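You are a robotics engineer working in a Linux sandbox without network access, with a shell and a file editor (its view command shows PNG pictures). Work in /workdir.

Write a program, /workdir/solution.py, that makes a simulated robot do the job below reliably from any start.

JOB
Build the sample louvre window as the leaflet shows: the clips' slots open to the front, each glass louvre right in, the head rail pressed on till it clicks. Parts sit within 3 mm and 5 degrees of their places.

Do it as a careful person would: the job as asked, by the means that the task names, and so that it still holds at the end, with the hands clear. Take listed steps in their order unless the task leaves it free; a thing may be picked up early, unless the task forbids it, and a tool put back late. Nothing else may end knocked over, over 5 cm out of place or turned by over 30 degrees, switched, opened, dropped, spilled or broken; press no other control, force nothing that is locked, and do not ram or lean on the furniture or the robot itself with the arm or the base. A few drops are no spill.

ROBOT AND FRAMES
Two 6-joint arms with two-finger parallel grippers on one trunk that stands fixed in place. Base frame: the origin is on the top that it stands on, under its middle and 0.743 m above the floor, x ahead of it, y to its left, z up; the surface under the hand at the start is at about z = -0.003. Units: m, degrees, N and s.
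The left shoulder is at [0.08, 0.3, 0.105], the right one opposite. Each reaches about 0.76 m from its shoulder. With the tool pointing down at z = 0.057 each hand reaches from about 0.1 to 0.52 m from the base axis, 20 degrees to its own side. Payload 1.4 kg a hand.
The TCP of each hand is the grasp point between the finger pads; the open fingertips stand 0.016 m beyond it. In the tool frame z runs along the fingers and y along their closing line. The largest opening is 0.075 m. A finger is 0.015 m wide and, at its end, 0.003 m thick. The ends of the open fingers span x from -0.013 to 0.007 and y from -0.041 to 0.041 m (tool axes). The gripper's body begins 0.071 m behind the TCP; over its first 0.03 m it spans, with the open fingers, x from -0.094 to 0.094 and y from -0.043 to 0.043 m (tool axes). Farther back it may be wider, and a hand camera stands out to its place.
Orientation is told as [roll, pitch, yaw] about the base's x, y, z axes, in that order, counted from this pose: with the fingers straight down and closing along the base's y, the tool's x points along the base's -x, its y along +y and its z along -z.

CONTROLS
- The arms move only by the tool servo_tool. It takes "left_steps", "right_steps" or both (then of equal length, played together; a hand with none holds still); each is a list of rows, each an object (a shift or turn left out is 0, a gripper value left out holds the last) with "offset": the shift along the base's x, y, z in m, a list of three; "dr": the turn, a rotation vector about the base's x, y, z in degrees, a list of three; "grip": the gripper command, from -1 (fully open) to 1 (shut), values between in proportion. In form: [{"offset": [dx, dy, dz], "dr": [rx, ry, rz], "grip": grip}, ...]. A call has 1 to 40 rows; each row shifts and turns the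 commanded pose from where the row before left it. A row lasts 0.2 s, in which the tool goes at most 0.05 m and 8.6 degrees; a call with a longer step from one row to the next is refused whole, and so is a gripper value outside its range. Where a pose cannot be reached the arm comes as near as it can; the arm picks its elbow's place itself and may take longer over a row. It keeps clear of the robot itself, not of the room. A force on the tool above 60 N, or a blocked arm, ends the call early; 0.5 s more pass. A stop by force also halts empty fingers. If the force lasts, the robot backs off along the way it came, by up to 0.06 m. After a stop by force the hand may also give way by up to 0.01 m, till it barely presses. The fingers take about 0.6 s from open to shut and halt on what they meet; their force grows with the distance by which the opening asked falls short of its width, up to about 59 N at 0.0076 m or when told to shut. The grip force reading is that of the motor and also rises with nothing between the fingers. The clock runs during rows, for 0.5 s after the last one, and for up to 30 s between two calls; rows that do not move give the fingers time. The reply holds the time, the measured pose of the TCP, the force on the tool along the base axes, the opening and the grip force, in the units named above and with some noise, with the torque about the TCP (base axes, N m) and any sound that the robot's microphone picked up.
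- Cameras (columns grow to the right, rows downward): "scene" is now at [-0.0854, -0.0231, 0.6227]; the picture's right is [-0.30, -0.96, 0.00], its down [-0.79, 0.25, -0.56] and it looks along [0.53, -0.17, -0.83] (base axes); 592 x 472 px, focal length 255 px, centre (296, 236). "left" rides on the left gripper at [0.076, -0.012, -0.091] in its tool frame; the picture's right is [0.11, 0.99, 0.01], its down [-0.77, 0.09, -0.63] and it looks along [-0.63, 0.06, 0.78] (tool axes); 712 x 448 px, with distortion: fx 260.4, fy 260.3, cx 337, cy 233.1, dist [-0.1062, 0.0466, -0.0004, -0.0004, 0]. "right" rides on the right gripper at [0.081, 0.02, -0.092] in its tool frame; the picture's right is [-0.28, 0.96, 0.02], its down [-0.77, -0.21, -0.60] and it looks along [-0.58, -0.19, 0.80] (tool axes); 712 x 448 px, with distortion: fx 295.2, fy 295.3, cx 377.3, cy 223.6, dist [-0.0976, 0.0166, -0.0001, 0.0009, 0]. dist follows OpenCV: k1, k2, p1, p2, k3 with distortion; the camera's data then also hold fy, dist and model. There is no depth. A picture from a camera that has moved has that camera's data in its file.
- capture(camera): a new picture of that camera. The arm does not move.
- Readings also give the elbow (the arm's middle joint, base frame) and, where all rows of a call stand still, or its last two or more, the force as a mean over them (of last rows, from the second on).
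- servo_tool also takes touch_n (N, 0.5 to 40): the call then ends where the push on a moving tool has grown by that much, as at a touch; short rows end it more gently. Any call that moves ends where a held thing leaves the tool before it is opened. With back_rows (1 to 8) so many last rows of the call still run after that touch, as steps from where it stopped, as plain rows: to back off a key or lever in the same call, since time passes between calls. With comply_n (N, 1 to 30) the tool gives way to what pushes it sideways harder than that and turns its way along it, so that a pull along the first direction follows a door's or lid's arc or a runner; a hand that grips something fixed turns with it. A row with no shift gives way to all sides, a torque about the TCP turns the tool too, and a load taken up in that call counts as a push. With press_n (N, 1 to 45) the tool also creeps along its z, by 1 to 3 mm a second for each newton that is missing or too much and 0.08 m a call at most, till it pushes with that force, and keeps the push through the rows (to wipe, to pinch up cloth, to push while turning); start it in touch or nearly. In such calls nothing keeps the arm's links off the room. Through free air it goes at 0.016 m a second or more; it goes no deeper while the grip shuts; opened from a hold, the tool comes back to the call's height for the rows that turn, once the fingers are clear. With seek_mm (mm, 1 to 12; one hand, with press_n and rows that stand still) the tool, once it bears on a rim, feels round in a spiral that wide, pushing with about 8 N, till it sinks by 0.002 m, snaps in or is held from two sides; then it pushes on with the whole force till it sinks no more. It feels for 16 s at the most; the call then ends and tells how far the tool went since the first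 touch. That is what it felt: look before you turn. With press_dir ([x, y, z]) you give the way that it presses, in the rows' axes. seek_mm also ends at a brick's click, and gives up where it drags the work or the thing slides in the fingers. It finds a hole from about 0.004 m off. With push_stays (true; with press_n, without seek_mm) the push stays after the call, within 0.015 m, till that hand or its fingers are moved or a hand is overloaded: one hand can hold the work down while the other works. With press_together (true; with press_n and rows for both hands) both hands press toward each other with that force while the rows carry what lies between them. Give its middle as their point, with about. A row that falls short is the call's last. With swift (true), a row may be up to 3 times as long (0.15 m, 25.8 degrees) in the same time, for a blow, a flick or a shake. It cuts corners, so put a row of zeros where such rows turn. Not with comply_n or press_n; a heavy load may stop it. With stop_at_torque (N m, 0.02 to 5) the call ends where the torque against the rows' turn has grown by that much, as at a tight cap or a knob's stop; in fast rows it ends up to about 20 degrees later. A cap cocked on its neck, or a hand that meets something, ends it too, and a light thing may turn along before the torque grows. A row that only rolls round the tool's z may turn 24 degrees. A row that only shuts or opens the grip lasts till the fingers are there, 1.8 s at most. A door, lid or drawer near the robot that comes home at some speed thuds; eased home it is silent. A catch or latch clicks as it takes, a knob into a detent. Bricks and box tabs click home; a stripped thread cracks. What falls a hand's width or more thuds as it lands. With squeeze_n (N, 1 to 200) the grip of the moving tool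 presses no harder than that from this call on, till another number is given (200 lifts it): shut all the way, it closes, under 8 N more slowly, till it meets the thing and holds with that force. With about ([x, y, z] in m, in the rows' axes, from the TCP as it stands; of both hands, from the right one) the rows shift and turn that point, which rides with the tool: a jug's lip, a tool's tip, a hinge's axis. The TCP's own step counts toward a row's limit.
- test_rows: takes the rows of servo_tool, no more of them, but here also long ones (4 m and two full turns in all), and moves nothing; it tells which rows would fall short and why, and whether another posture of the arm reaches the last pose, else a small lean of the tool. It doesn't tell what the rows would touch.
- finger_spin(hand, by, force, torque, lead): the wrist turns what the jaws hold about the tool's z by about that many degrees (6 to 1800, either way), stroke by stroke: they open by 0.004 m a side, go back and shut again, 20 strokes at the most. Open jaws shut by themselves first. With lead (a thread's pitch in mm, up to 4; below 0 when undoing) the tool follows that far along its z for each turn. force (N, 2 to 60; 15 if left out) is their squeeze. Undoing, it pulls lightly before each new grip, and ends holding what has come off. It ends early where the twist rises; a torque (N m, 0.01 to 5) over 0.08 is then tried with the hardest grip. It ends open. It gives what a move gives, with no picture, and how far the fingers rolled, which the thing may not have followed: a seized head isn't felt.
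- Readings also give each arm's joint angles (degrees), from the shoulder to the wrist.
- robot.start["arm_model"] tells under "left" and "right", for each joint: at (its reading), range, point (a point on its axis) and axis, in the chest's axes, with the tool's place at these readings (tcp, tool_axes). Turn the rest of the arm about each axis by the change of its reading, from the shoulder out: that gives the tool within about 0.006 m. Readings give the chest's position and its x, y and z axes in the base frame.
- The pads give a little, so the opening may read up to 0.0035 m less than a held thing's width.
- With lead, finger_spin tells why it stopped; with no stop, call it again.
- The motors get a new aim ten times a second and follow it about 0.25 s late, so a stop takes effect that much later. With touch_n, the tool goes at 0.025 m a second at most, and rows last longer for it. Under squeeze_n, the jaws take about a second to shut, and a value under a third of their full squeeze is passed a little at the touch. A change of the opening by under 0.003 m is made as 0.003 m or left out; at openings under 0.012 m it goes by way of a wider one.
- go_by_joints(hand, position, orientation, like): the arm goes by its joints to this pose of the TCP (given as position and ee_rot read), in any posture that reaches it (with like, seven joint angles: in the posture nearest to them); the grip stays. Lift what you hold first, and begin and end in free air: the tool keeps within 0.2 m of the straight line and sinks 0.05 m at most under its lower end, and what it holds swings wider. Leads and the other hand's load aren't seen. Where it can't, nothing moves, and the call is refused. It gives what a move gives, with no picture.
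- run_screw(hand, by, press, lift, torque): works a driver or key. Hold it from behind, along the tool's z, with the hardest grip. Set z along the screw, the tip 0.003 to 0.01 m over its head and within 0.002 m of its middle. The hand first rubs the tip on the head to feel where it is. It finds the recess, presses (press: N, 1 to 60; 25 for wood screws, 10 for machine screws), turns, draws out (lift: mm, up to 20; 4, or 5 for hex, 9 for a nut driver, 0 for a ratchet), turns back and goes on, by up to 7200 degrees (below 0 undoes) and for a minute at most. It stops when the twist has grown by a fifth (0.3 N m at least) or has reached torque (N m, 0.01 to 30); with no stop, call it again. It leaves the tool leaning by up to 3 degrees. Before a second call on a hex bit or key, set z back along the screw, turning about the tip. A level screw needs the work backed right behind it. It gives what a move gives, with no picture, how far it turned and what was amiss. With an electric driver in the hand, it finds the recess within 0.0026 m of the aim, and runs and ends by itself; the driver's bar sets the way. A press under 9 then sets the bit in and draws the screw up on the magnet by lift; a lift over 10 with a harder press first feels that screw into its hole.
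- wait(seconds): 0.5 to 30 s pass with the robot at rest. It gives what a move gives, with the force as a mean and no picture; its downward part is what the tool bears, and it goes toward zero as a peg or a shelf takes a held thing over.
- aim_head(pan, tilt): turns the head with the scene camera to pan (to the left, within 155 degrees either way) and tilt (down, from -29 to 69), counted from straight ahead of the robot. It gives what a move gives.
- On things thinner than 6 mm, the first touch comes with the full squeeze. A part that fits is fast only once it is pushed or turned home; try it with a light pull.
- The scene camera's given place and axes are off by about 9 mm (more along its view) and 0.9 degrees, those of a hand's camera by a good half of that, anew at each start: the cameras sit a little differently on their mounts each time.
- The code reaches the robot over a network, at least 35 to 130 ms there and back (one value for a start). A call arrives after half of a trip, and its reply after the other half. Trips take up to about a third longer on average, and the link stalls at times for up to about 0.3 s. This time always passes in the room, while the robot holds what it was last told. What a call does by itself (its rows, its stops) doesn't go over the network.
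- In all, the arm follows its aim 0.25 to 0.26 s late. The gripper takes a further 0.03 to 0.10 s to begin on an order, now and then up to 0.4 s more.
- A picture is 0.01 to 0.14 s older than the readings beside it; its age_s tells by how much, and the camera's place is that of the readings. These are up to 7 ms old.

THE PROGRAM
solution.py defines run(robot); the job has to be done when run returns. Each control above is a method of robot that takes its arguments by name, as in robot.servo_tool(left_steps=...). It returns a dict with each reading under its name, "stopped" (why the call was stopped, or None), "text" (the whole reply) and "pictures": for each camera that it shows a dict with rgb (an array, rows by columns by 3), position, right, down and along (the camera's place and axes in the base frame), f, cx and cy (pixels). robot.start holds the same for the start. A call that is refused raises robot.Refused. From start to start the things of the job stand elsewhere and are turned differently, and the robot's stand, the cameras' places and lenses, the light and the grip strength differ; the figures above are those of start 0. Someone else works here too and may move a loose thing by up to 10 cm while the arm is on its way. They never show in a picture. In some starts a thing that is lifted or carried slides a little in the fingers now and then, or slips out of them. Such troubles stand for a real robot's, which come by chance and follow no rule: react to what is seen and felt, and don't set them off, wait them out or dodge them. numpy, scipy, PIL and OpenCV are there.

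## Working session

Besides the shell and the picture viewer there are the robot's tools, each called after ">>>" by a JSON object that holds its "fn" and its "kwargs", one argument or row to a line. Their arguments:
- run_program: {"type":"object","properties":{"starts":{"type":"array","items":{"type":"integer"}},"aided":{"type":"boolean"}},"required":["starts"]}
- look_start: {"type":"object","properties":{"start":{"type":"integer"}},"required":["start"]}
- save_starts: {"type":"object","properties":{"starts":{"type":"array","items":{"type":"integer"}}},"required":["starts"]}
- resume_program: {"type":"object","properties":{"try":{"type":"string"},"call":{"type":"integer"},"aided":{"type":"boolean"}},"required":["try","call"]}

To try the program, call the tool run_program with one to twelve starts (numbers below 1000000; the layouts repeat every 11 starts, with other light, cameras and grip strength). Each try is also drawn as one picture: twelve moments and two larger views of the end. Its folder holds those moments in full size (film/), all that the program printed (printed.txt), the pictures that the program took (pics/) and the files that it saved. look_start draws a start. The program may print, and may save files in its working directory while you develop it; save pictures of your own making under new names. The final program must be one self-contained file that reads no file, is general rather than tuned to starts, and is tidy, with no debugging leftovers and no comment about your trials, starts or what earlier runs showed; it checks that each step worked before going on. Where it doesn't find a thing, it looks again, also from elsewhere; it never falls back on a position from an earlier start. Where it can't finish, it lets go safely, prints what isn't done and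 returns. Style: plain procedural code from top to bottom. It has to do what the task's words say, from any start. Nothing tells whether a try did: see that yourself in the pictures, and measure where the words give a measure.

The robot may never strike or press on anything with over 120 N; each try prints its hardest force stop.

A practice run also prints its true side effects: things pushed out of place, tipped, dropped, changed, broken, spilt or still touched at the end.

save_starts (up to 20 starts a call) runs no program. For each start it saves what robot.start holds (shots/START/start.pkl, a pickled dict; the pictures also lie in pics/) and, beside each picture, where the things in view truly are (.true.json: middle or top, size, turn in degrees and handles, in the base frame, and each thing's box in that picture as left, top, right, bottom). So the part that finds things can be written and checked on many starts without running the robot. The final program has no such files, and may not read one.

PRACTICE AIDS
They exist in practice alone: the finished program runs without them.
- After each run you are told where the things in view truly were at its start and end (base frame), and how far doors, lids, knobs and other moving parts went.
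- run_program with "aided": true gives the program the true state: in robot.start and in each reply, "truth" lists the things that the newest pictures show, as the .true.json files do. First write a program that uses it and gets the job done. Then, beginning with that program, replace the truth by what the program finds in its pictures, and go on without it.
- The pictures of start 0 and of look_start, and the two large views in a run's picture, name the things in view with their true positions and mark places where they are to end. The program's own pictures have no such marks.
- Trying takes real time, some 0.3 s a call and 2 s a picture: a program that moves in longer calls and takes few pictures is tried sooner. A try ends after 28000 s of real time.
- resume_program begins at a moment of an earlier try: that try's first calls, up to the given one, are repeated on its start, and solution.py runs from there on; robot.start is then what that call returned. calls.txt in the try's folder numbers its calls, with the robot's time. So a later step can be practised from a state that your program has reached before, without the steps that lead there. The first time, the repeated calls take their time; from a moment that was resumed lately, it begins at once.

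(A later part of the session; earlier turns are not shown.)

>>> {"fn": "run_program", "kwargs": {
  "starts": [184,185,186,187,188,189,190,191,192,193,194]
}}

```text
start 184: the program ran to its end; ended at 1145 s after 593 calls; force stops 0; side effects: none; picture: runs/091_start184/film.png
truly, at the start (base frame, m): louvre frame middle [0.423, -0.032, 0.093], turned -107.0 degrees; left blade clip middle [0.493, -0.299, 0.016], turned 116.0 degrees; right blade clip middle [0.112, -0.078, 0.016], turned 112.0 degrees; glass louvre middle [0.257, 0.225, 0.038], turned 126.0 degrees; left blade clip middle [0.336, 0.094, 0.016], turned -19.0 degrees; right blade clip middle [0.575, -0.398, 0.016], turned -39.0 degrees; glass louvre middle [0.228, 0.204, 0.038], turned 126.0 degrees; left blade clip middle [0.129, 0.109, 0.016], turned -28.0 degrees; right blade clip middle [0.176, -0.123, 0.016], turned -159.0 degrees; glass louvre middle [0.198, 0.183, 0.038], turned 126.0 degrees; left blade clip middle [0.612, -0.275, 0.016], turned 152.0 degrees; right blade clip middle [0.523, -0.243, 0.016], turned -29.0 degrees; glass louvre middle [0.169, 0.162, 0.038], turned 126.0 degrees; head rail middle [0.712, -0.199, 0.009], turned 121.0 degrees; blade stand middle [0.213, 0.194, 0.009], turned 126.0 degrees; leaflet middle [0.449, -0.53, 0.122], turned 142.0 degrees
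truly, at the end (base frame, m): louvre frame middle [0.378, -0.149, 0.093], turned -154.0 degrees; left blade clip middle [0.466, -0.106, 0.122], turned -154.0 degrees; right blade clip middle [0.29, -0.192, 0.084], turned -154.0 degrees; glass louvre middle [0.373, -0.136, 0.052], turned -154.0 degrees; left blade clip middle [0.466, -0.106, 0.16], turned -154.0 degrees; right blade clip middle [0.29, -0.192, 0.16], turned -156.0 degrees; glass louvre middle [0.373, -0.136, 0.089], turned -154.0 degrees; left blade clip middle [0.466, -0.106, 0.084], turned -154.0 degrees; right blade clip middle [0.29, -0.192, 0.046], turned -154.0 degrees; glass louvre middle [0.373, -0.136, 0.127], turned -154.0 degrees; left blade clip middle [0.466, -0.106, 0.046], turned -154.0 degrees; right blade clip middle [0.29, -0.192, 0.122], turned -155.0 degrees; glass louvre middle [0.373, -0.136, 0.165], turned -154.0 degrees; head rail middle [0.378, -0.149, 0.192], turned 26.0 degrees; blade stand middle [0.213, 0.194, 0.009], turned 126.0 degrees; leaflet middle [0.449, -0.53, 0.122], turned 142.0 degrees
The window is built.

start 185: the program ran to its end; ended at 1282 s after 665 calls; force stops 0; side effects: none; picture: runs/091_start185/film.png
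truly, at the start (base frame, m): louvre frame middle [0.399, -0.141, 0.087], turned 71.0 degrees; left blade clip middle [0.586, -0.157, 0.012], turned 168.0 degrees; right blade clip middle [0.209, -0.006, 0.012], turned 146.0 degrees; glass louvre middle [0.274, 0.23, 0.034], turned 144.0 degrees; left blade clip middle [0.149, 0.048, 0.012], turned 148.0 degrees; right blade clip middle [0.772, -0.285, 0.012], turned 159.0 degrees; glass louvre middle [0.253, 0.201, 0.034], turned 144.0 degrees; left blade clip middle [0.224, -0.122, 0.012], turned 132.0 degrees; right blade clip middle [0.672, -0.31, 0.012], turned 130.0 degrees; glass louvre middle [0.232, 0.173, 0.034], turned 144.0 degrees; left blade clip middle [0.325, -0.032, 0.012], turned 135.0 degrees; right blade clip middle [0.556, -0.361, 0.012], turned 145.0 degrees; glass louvre middle [0.212, 0.144, 0.034], turned 144.0 degrees; head rail middle [0.711, -0.089, 0.006], turned 158.0 degrees; leaflet middle [0.453, -0.487, 0.123], turned 143.0 degrees; blade stand middle [0.243, 0.187, 0.006], turned 144.0 degrees
truly, at the end (base frame, m): louvre frame middle [0.352, -0.15, 0.087], turned -150.0 degrees; left blade clip middle [0.435, -0.102, 0.152], turned -150.0 degrees; right blade clip middle [0.27, -0.197, 0.079], turned -150.0 degrees; glass louvre middle [0.346, -0.137, 0.157], turned -150.0 degrees; left blade clip middle [0.435, -0.102, 0.115], turned -150.0 degrees; right blade clip middle [0.27, -0.197, 0.152], turned -150.0 degrees; glass louvre middle [0.347, -0.138, 0.121], turned -150.0 degrees; left blade clip middle [0.435, -0.102, 0.042], turned -150.0 degrees; right blade clip middle [0.27, -0.198, 0.115], turned -151.0 degrees; glass louvre middle [0.347, -0.137, 0.047],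 turned -150.0 degrees; left blade clip middle [0.435, -0.102, 0.079], turned -150.0 degrees; right blade clip middle [0.27, -0.197, 0.042], turned -150.0 degrees; glass louvre middle [0.346, -0.138, 0.084], turned -150.0 degrees; head rail middle [0.352, -0.15, 0.184], turned -150.0 degrees; blade stand middle [0.242, 0.187, 0.006], turned 144.0 degrees; leaflet middle [0.453, -0.487, 0.123], turned 143.0 degrees
The window is built.

start 186: the program ran to its end; ended at 1409 s after 715 calls; force stops 0; side effects: none; picture: runs/091_start186/film.png
truly, at the start (base frame, m): louvre frame middle [0.426, -0.134, 0.099], turned 63.0 degrees; left blade clip middle [0.666, -0.35, 0.016], turned -27.0 degrees; right blade clip middle [0.703, -0.272, 0.016], turned -43.0 degrees; glass louvre middle [0.374, 0.205, 0.039], turned 157.0 degrees; left blade clip middle [0.243, 0.011, 0.016], turned -24.0 degrees; right blade clip middle [0.178, 0.122, 0.016], turned 0.0 degrees; glass louvre middle [0.359, 0.169, 0.039], turned 157.0 degrees; left blade clip middle [0.064, -0.09, 0.016], turned 166.0 degrees; right blade clip middle [0.626, -0.221, 0.016], turned 28.0 degrees; glass louvre middle [0.343, 0.133, 0.039], turned 157.0 degrees; left blade clip middle [0.249, -0.111, 0.016], turned -171.0 degrees; right blade clip middle [0.565, -0.303, 0.016], turned 152.0 degrees; glass louvre middle [0.328, 0.097, 0.039], turned 157.0 degrees; head rail middle [0.751, -0.153, 0.008], turned 112.0 degrees; blade stand middle [0.351, 0.151, 0.009], turned 157.0 degrees; leaflet middle [0.568, -0.527, 0.127], turned 134.0 degrees
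truly, at the end (base frame, m): louvre frame middle [0.322, -0.142, 0.099], turned -155.0 degrees; left blade clip middle [0.418, -0.097, 0.171], turned -155.0 degrees; right blade clip middle [0.226, -0.187, 0.171], turned -156.0 degrees; glass louvre middle [0.316, -0.128, 0.177], turned -155.0 degrees; left blade clip middle [0.417, -0.097, 0.13], turned -154.0 degrees; right blade clip middle [0.226, -0.187, 0.089], turned -156.0 degrees; glass louvre middle [0.316, -0.128, 0.136], turned -155.0 degrees; left blade clip middle [0.418, -0.097, 0.089], turned -155.0 degrees; right blade clip middle [0.226, -0.187, 0.13], turned -156.0 degrees; glass louvre middle [0.316, -0.128, 0.095], turned -155.0 degrees; left blade clip middle [0.418, -0.097, 0.048], turned -155.0 degrees; right blade clip middle [0.226, -0.187, 0.049], turned -155.0 degrees; glass louvre middle [0.316, -0.128, 0.054], turned -155.0 degrees; head rail middle [0.322, -0.142, 0.206], turned 25.0 degrees; blade stand middle [0.351, 0.15, 0.009], turned 157.0 degrees
The window is built.

start 187: the program ran to its end; ended at 1155 s after 596 calls; force stops 0; side effects: none; picture: runs/091_start187/film.png
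truly, at the start (base frame, m): louvre frame middle [0.33, -0.17, 0.094], turned -152.0 degrees; left blade clip middle [0.518, -0.406, 0.016], turned -76.0 degrees; right blade clip middle [0.069, -0.081, 0.016], turned 124.0 degrees; glass louvre middle [0.33, 0.125, 0.038], turned 129.0 degrees; left blade clip middle [0.12, -0.133, 0.016], turned 130.0 degrees; right blade clip middle [0.395, -0.431, 0.016], turned -87.0 degrees; glass louvre middle [0.301, 0.102, 0.038], turned 129.0 degrees; left blade clip middle [0.107, 0.095, 0.016], turned -42.0 degrees; right blade clip middle [0.165, -0.047, 0.016], turned -6.0 degrees; glass louvre middle [0.273, 0.079, 0.038], turned 129.0 degrees; left blade clip middle [0.415, -0.51, 0.016], turned 135.0 degrees; right blade clip middle [0.367, -0.327, 0.016], turned 93.0 degrees; glass louvre middle [0.245, 0.056, 0.038], turned 129.0 degrees; head rail middle [0.605, -0.337, 0.009], turned 111.0 degrees; blade stand middle [0.287, 0.09, 0.009], turned 129.0 degrees; leaflet middle [0.264, -0.601, 0.129], turned 128.0 degrees
truly, at the end (base frame, m): louvre frame middle [0.35, -0.154, 0.094], turned -153.0 degrees; left blade clip middle [0.439, -0.11, 0.161], turned -153.0 degrees; right blade clip middle [0.262, -0.198, 0.085], turned -154.0 degrees; glass louvre middle [0.345, -0.141, 0.052], turned -153.0 degrees; left blade clip middle [0.44, -0.109, 0.085], turned -153.0 degrees; right blade clip middle [0.262, -0.198, 0.161], turned -155.0 degrees; glass louvre middle [0.345, -0.141, 0.09], turned -153.0 degrees; left blade clip middle [0.439, -0.11, 0.123], turned -153.0 degrees; right blade clip middle [0.262, -0.198, 0.123], turned -154.0 degrees; glass louvre middle [0.344, -0.141, 0.128], turned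 -153.0 degrees; left blade clip middle [0.44, -0.109, 0.046], turned -153.0 degrees; right blade clip middle [0.262, -0.198, 0.046], turned -154.0 degrees; glass louvre middle [0.345, -0.141, 0.167], turned -153.0 degrees; head rail middle [0.35, -0.154, 0.194], turned -153.0 degrees; blade stand middle [0.287, 0.09, 0.009], turned 129.0 degrees; leaflet middle [0.264, -0.601, 0.129], turned 128.0 degrees
The window is built.

start 188: the program ran to its end; ended at 1089 s after 578 calls; force stops 0; side effects: none; picture: runs/091_start188/film.png
truly, at the start (base frame, m): louvre frame middle [0.349, -0.213, 0.093], turned 141.0 degrees; left blade clip middle [0.62, -0.27, 0.017], turned 45.0 degrees; right blade clip middle [0.699, -0.33, 0.017], turned -64.0 degrees; glass louvre middle [0.239, 0.205, 0.039], turned 141.0 degrees; left blade clip middle [0.352, 0.044, 0.017], turned -70.0 degrees; right blade clip middle [0.211, 0.011, 0.017], turned 125.0 degrees; glass louvre middle [0.217, 0.177, 0.039], turned 141.0 degrees; left blade clip middle [0.541, -0.288, 0.017], turned -176.0 degrees; right blade clip middle [0.205, -0.112, 0.017], turned 156.0 degrees; glass louvre middle [0.195, 0.15, 0.039], turned 141.0 degrees; left blade clip middle [0.105, -0.019, 0.017], turned 157.0 degrees; right blade clip middle [0.627, -0.396, 0.017], turned 139.0 degrees; glass louvre middle [0.173, 0.122, 0.039], turned 141.0 degrees; head rail middle [0.737, -0.149, 0.01], turned -73.0 degrees; blade stand middle [0.206, 0.163, 0.011], turned 141.0 degrees; leaflet middle [0.493, -0.552, 0.142], turned 141.0 degrees
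truly, at the end (base frame, m): louvre frame middle [0.361, -0.124, 0.092], turned -150.0 degrees; left blade clip middle [0.445, -0.075, 0.158], turned -150.0 degrees; right blade clip middle [0.279, -0.172, 0.158], turned -151.0 degrees; glass louvre middle [0.356, -0.111, 0.089], turned -150.0 degrees; left blade clip middle [0.444, -0.076, 0.121], turned -150.0 degrees; right blade clip middle [0.279, -0.172, 0.121], turned -151.0 degrees; glass louvre middle [0.356, -0.111, 0.052], turned -150.0 degrees; left blade clip middle [0.445, -0.075, 0.047], turned -150.0 degrees; right blade clip middle [0.279, -0.172, 0.084], turned -151.0 degrees; glass louvre middle [0.355, -0.112, 0.126], turned -150.0 degrees; left blade clip middle [0.445, -0.075, 0.084], turned -150.0 degrees; right blade clip middle [0.279, -0.172, 0.047], turned -150.0 degrees; glass louvre middle [0.356, -0.112, 0.163], turned -150.0 degrees; head rail middle [0.361, -0.124, 0.19], turned -150.0 degrees; blade stand middle [0.206, 0.163, 0.011], turned 141.0 degrees; leaflet middle [0.493, -0.552, 0.142], turned 141.0 degrees
The window is built.

start 189: the program ran to its end; ended at 1111 s after 573 calls; force stops 0; side effects: none; picture: runs/091_start189/film.png
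truly, at the start (base frame, m): louvre frame middle [0.31, -0.101, 0.092], turned -129.0 degrees; left blade clip middle [0.571, -0.282, 0.017], turned 13.0 degrees; right blade clip middle [0.197, 0.025, 0.017], turned -53.0 degrees; glass louvre middle [0.305, 0.206, 0.038], turned 124.0 degrees; left blade clip middle [0.63, -0.231, 0.017], turned 149.0 degrees; right blade clip middle [0.568, -0.392, 0.017], turned 120.0 degrees; glass louvre middle [0.276, 0.186, 0.038], turned 124.0 degrees; left blade clip middle [0.073, 0.11, 0.017], turned 137.0 degrees; right blade clip middle [0.452, -0.237, 0.017], turned -34.0 degrees; glass louvre middle [0.247, 0.167, 0.038], turned 124.0 degrees; left blade clip middle [0.094, -0.119, 0.017], turned -121.0 degrees; right blade clip middle [0.128, 0.022, 0.017], turned 159.0 degrees; glass louvre middle [0.218, 0.147, 0.038], turned 124.0 degrees; head rail middle [0.647, -0.128, 0.01], turned 154.0 degrees; blade stand middle [0.262, 0.177, 0.01], turned 124.0 degrees; leaflet middle [0.524, -0.554, 0.121], turned 150.0 degrees
truly, at the end (base frame, m): louvre frame middle [0.324, -0.128, 0.092], turned -147.0 degrees; left blade clip middle [0.404, -0.076, 0.12], turned -147.0 degrees; right blade clip middle [0.245, -0.181, 0.046], turned -147.0 degrees; glass louvre middle [0.316, -0.118, 0.162], turned 33.0 degrees; left blade clip middle [0.404, -0.076, 0.156], turned -145.0 degrees; right blade clip middle [0.245, -0.181, 0.083], turned -147.0 degrees; glass louvre middle [0.318, -0.117, 0.125], turned 33.0 degrees; left blade clip middle [0.404, -0.076, 0.083], turned -145.0 degrees; right blade clip middle [0.245, -0.181, 0.156], turned -147.0 degrees; glass louvre middle [0.316, -0.118, 0.088], turned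 33.0 degrees; left blade clip middle [0.404, -0.076, 0.046], turned -147.0 degrees; right blade clip middle [0.245, -0.181, 0.12], turned -147.0 degrees; glass louvre middle [0.318, -0.116, 0.051], turned 33.0 degrees; head rail middle [0.324, -0.128, 0.188], turned -147.0 degrees; blade stand middle [0.261, 0.176, 0.01], turned 124.0 degrees; leaflet middle [0.524, -0.554, 0.121], turned 150.0 degrees
The window is built.

start 190: the program ran to its end; ended at 1415 s after 687 calls; force stops 0; side effects: none; picture: runs/091_start190/film.png
truly, at the start (base frame, m): louvre frame middle [0.484, -0.154, 0.101], turned 48.0 degrees; left blade clip middle [0.679, -0.245, 0.013], turned 29.0 degrees; right blade clip middle [0.696, -0.39, 0.013], turned 84.0 degrees; glass louvre middle [0.367, 0.176, 0.038], turned 149.0 degrees; left blade clip middle [0.363, -0.044, 0.013], turned -173.0 degrees; right blade clip middle [0.603, -0.192, 0.013], turned -36.0 degrees; glass louvre middle [0.346, 0.141, 0.038], turned 149.0 degrees; left blade clip middle [0.115, -0.09, 0.013], turned 148.0 degrees; right blade clip middle [0.225, -0.051, 0.013], turned 123.0 degrees; glass louvre middle [0.324, 0.106, 0.038], turned 149.0 degrees; left blade clip middle [0.166, 0.038, 0.013], turned 21.0 degrees; right blade clip middle [0.567, -0.297, 0.013], turned 10.0 degrees; glass louvre middle [0.303, 0.071, 0.038], turned 149.0 degrees; head rail middle [0.743, -0.197, 0.006], turned 145.0 degrees; blade stand middle [0.335, 0.123, 0.006], turned 149.0 degrees; leaflet middle [0.531, -0.508, 0.116], turned 156.0 degrees
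truly, at the end (base frame, m): louvre frame middle [0.33, -0.154, 0.101], turned -150.0 degrees; left blade clip middle [0.427, -0.098, 0.177], turned -149.0 degrees; right blade clip middle [0.233, -0.21, 0.177], turned -150.0 degrees; glass louvre middle [0.322, -0.14, 0.183], turned 30.0 degrees; left blade clip middle [0.427, -0.098, 0.048], turned -150.0 degrees; right blade clip middle [0.234, -0.211, 0.091], turned -150.0 degrees; glass louvre middle [0.323, -0.14, 0.14], turned -150.0 degrees; left blade clip middle [0.426, -0.099, 0.091], turned -148.0 degrees; right blade clip middle [0.235, -0.21, 0.134], turned -150.0 degrees; glass louvre middle [0.322, -0.141, 0.097], turned -150.0 degrees; left blade clip middle [0.427, -0.098, 0.134], turned -150.0 degrees; right blade clip middle [0.234, -0.21, 0.048], turned -150.0 degrees; glass louvre middle [0.323, -0.14, 0.054], turned -150.0 degrees; head rail middle [0.33, -0.154, 0.214], turned -150.0 degrees; blade stand middle [0.335, 0.123, 0.006], turned 149.0 degrees; leaflet middle [0.531, -0.508, 0.116], turned 156.0 degrees
The window is built.

start 191: the program ran to its end; ended at 1159 s after 561 calls; force stops 0; side effects: none; picture: runs/091_start191/film.png
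truly, at the start (base frame, m): louvre frame middle [0.426, -0.136, 0.106], turned -148.0 degrees; left blade clip middle [0.116, -0.092, 0.02], turned -83.0 degrees; right blade clip middle [0.424, -0.289, 0.02], turned 97.0 degrees; glass louvre middle [0.33, 0.216, 0.045], turned 124.0 degrees; left blade clip middle [0.198, 0.036, 0.02], turned -73.0 degrees; right blade clip middle [0.489, -0.412, 0.02], turned -38.0 degrees; glass louvre middle [0.297, 0.193, 0.045], turned 124.0 degrees; left blade clip middle [0.238, -0.051, 0.02], turned -46.0 degrees; right blade clip middle [0.584, -0.377, 0.02], turned -58.0 degrees; glass louvre middle [0.264, 0.17, 0.045], turned 124.0 degrees; left blade clip middle [0.366, -0.002, 0.02], turned 127.0 degrees; right blade clip middle [0.544, -0.475, 0.02], turned -73.0 degrees; glass louvre middle [0.23, 0.147, 0.045], turned 124.0 degrees; head rail middle [0.661, -0.315, 0.012], turned 97.0 degrees; blade stand middle [0.28, 0.181, 0.013], turned 124.0 degrees; leaflet middle [0.378, -0.553, 0.131], turned 125.0 degrees
truly, at the end (base frame, m): louvre frame middle [0.349, -0.165, 0.106], turned -151.0 degrees; left blade clip middle [0.445, -0.113, 0.096], turned -150.0 degrees; right blade clip middle [0.253, -0.217, 0.054], turned -151.0 degrees; glass louvre middle [0.343, -0.151, 0.187], turned -151.0 degrees; left blade clip middle [0.445, -0.113, 0.054], turned -151.0 degrees; right blade clip middle [0.253, -0.218, 0.096], turned -152.0 degrees; glass louvre middle [0.342, -0.151, 0.144], turned -151.0 degrees; left blade clip middle [0.445, -0.113, 0.139], turned -151.0 degrees; right blade clip middle [0.253, -0.218, 0.181], turned -153.0 degrees; glass louvre middle [0.341, -0.152, 0.102], turned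 -151.0 degrees; left blade clip middle [0.446, -0.113, 0.181], turned -151.0 degrees; right blade clip middle [0.253, -0.218, 0.139], turned -152.0 degrees; glass louvre middle [0.341, -0.151, 0.06], turned -151.0 degrees; head rail middle [0.349, -0.165, 0.217], turned 29.0 degrees; blade stand middle [0.28, 0.181, 0.013], turned 124.0 degrees; leaflet middle [0.378, -0.553, 0.131], turned 125.0 degrees
The window is built.

start 192: the program ran to its end; ended at 1149 s after 588 calls; force stops 0; side effects: none; picture: runs/091_start192/film.png
truly, at the start (base frame, m): louvre frame middle [0.34, -0.15, 0.085], turned 165.0 degrees; left blade clip middle [0.572, -0.242, 0.009], turned 176.0 degrees; right blade clip middle [0.659, -0.22, 0.009], turned -13.0 degrees; glass louvre middle [0.339, 0.203, 0.031], turned 130.0 degrees; left blade clip middle [0.189, 0.036, 0.009], turned 6.0 degrees; right blade clip middle [0.145, 0.106, 0.009], turned 147.0 degrees; glass louvre middle [0.312, 0.18, 0.031], turned 130.0 degrees; left blade clip middle [0.677, -0.297, 0.009], turned -71.0 degrees; right blade clip middle [0.514, -0.371, 0.009], turned -67.0 degrees; glass louvre middle [0.285, 0.157, 0.031], turned 130.0 degrees; left blade clip middle [0.122, -0.087, 0.009], turned -59.0 degrees; right blade clip middle [0.133, -0.028, 0.009], turned 90.0 degrees; glass louvre middle [0.258, 0.135, 0.031], turned 130.0 degrees; head rail middle [0.682, -0.065, 0.003], turned 153.0 degrees; blade stand middle [0.298, 0.169, 0.003], turned 130.0 degrees; leaflet middle [0.446, -0.549, 0.118], turned 143.0 degrees
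truly, at the end (base frame, m): louvre frame middle [0.34, -0.143, 0.085], turned -149.0 degrees; left blade clip middle [0.423, -0.095, 0.039], turned -149.0 degrees; right blade clip middle [0.258, -0.192, 0.15], turned -151.0 degrees; glass louvre middle [0.334, -0.132, 0.155], turned -149.0 degrees; left blade clip middle [0.423, -0.094, 0.113], turned -149.0 degrees; right blade clip middle [0.258, -0.192, 0.076], turned -150.0 degrees; glass louvre middle [0.334, -0.131, 0.118], turned -149.0 degrees; left blade clip middle [0.423, -0.094, 0.15], turned -148.0 degrees; right blade clip middle [0.258, -0.192, 0.113], turned -150.0 degrees; glass louvre middle [0.334, -0.132, 0.081], turned -149.0 degrees; left blade clip middle [0.423, -0.095, 0.076], turned -149.0 degrees; right blade clip middle [0.258, -0.192, 0.039], turned -150.0 degrees; glass louvre middle [0.334, -0.132, 0.044], turned -149.0 degrees; head rail middle [0.34, -0.143, 0.182], turned 31.0 degrees; blade stand middle [0.298, 0.169, 0.003], turned 130.0 degrees; leaflet middle [0.446, -0.549, 0.118], turned 143.0 degrees
The window is built.

start 193: the program ran to its end; ended at 1048 s after 533 calls; force stops 0; side effects: none; picture: runs/091_start193/film.png
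truly, at the start (base frame, m): louvre frame middle [0.376, -0.174, 0.092], turned -160.0 degrees; left blade clip middle [0.561, -0.319, 0.013], turned 125.0 degrees; right blade clip middle [0.23, -0.11, 0.013], turned 132.0 degrees; glass louvre middle [0.323, 0.215, 0.036], turned 136.0 degrees; left blade clip middle [0.145, -0.129, 0.013], turned -83.0 degrees; right blade clip middle [0.488, -0.472, 0.013], turned 99.0 degrees; glass louvre middle [0.297, 0.188, 0.036], turned 136.0 degrees; left blade clip middle [0.127, -0.046, 0.013], turned -104.0 degrees; right blade clip middle [0.623, -0.405, 0.013], turned -46.0 degrees; glass louvre middle [0.271, 0.161, 0.036], turned 136.0 degrees; left blade clip middle [0.223, 0.024, 0.013], turned 152.0 degrees; right blade clip middle [0.479, -0.405, 0.013], turned -46.0 degrees; glass louvre middle [0.245, 0.135, 0.036], turned 136.0 degrees; head rail middle [0.663, -0.294, 0.006], turned 120.0 degrees; leaflet middle [0.378, -0.605, 0.124], turned 135.0 degrees; blade stand middle [0.284, 0.175, 0.006], turned 136.0 degrees
truly, at the end (base frame, m): louvre frame middle [0.356, -0.159, 0.092], turned -155.0 degrees; left blade clip middle [0.447, -0.117, 0.044], turned -155.0 degrees; right blade clip middle [0.265, -0.203, 0.083], turned -155.0 degrees; glass louvre middle [0.351, -0.146, 0.166], turned -155.0 degrees; left blade clip middle [0.447, -0.117, 0.083], turned -155.0 degrees; right blade clip middle [0.265, -0.203, 0.044], turned -156.0 degrees; glass louvre middle [0.351, -0.146, 0.127], turned -155.0 degrees; left blade clip middle [0.447, -0.117, 0.161], turned -155.0 degrees; right blade clip middle [0.265, -0.203, 0.161], turned -155.0 degrees; glass louvre middle [0.351, -0.146, 0.089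], turned -155.0 degrees; left blade clip middle [0.447, -0.117, 0.122], turned -155.0 degrees; right blade clip middle [0.265, -0.203, 0.122], turned -156.0 degrees; glass louvre middle [0.35, -0.146, 0.05], turned -155.0 degrees; head rail middle [0.356, -0.159, 0.194], turned 25.0 degrees; blade stand middle [0.284, 0.175, 0.006], turned 136.0 degrees; leaflet middle [0.378, -0.605, 0.124], turned 135.0 degrees
The window is built.

start 194: the program ran to its end; ended at 1235 s after 632 calls; force stops 0; side effects: none; picture: runs/091_start194/film.png
truly, at the start (base frame, m): louvre frame middle [0.442, -0.13, 0.108], turned -134.0 degrees; left blade clip middle [0.526, -0.267, 0.021], turned 68.0 degrees; right blade clip middle [0.267, -0.16, 0.021], turned 174.0 degrees; glass louvre middle [0.308, 0.221, 0.046], turned 141.0 degrees; left blade clip middle [0.657, -0.392, 0.021], turned 129.0 degrees; right blade clip middle [0.548, -0.378, 0.021], turned -124.0 degrees; glass louvre middle [0.282, 0.189, 0.046], turned 141.0 degrees; left blade clip middle [0.348, -0.082, 0.021], turned -56.0 degrees; right blade clip middle [0.598, -0.311, 0.021], turned -42.0 degrees; glass louvre middle [0.256, 0.158, 0.046], turned 141.0 degrees; left blade clip middle [0.265, 0.017, 0.021], turned -48.0 degrees; right blade clip middle [0.174, -0.023, 0.021], turned 135.0 degrees; glass louvre middle [0.231, 0.126, 0.046], turned 141.0 degrees; head rail middle [0.71, -0.16, 0.013], turned 177.0 degrees; blade stand middle [0.269, 0.174, 0.014], turned 141.0 degrees; leaflet middle [0.415, -0.509, 0.128], turned 133.0 degrees
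truly, at the end (base frame, m): louvre frame middle [0.336, -0.14, 0.108], turned -149.0 degrees; left blade clip middle [0.432, -0.083, 0.184], turned -149.0 degrees; right blade clip middle [0.242, -0.197, 0.055], turned -150.0 degrees; glass louvre middle [0.33, -0.126, 0.19], turned -149.0 degrees; left blade clip middle [0.432, -0.083, 0.098], turned -149.0 degrees; right blade clip middle [0.241, -0.196, 0.141], turned -149.0 degrees; glass louvre middle [0.329, -0.126, 0.147], turned -149.0 degrees; left blade clip middle [0.432, -0.084, 0.055], turned -149.0 degrees; right blade clip middle [0.242, -0.197, 0.184], turned -150.0 degrees; glass louvre middle [0.33, -0.126, 0.104], turned -149.0 degrees; left blade clip middle [0.432, -0.083, 0.141], turned -149.0 degrees; right blade clip middle [0.241, -0.197, 0.098], turned -149.0 degrees; glass louvre middle [0.329, -0.126, 0.061], turned -149.0 degrees; head rail middle [0.336, -0.14, 0.221], turned -149.0 degrees; blade stand middle [0.269, 0.174, 0.014], turned 141.0 degrees; leaflet middle [0.415, -0.509, 0.128], turned 133.0 degrees
Trying again: the louvre slipped out of the fingers
The window is built.
```

```bash
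cd /workdir && md5sum solution.py dev/final_091.py && python3 -m py_compile solution.py && echo compiled && wc -l solution.py && grep -nE "open\(|truth|pickle|imwrite|np\.load|np\.save" solution.py | head
```

```text
76eb841cc84dfb7c9a0eed5c928e0ffe  solution.py
76eb841cc84dfb7c9a0eed5c928e0ffe  dev/final_091.py
compiled
2225 solution.py
```

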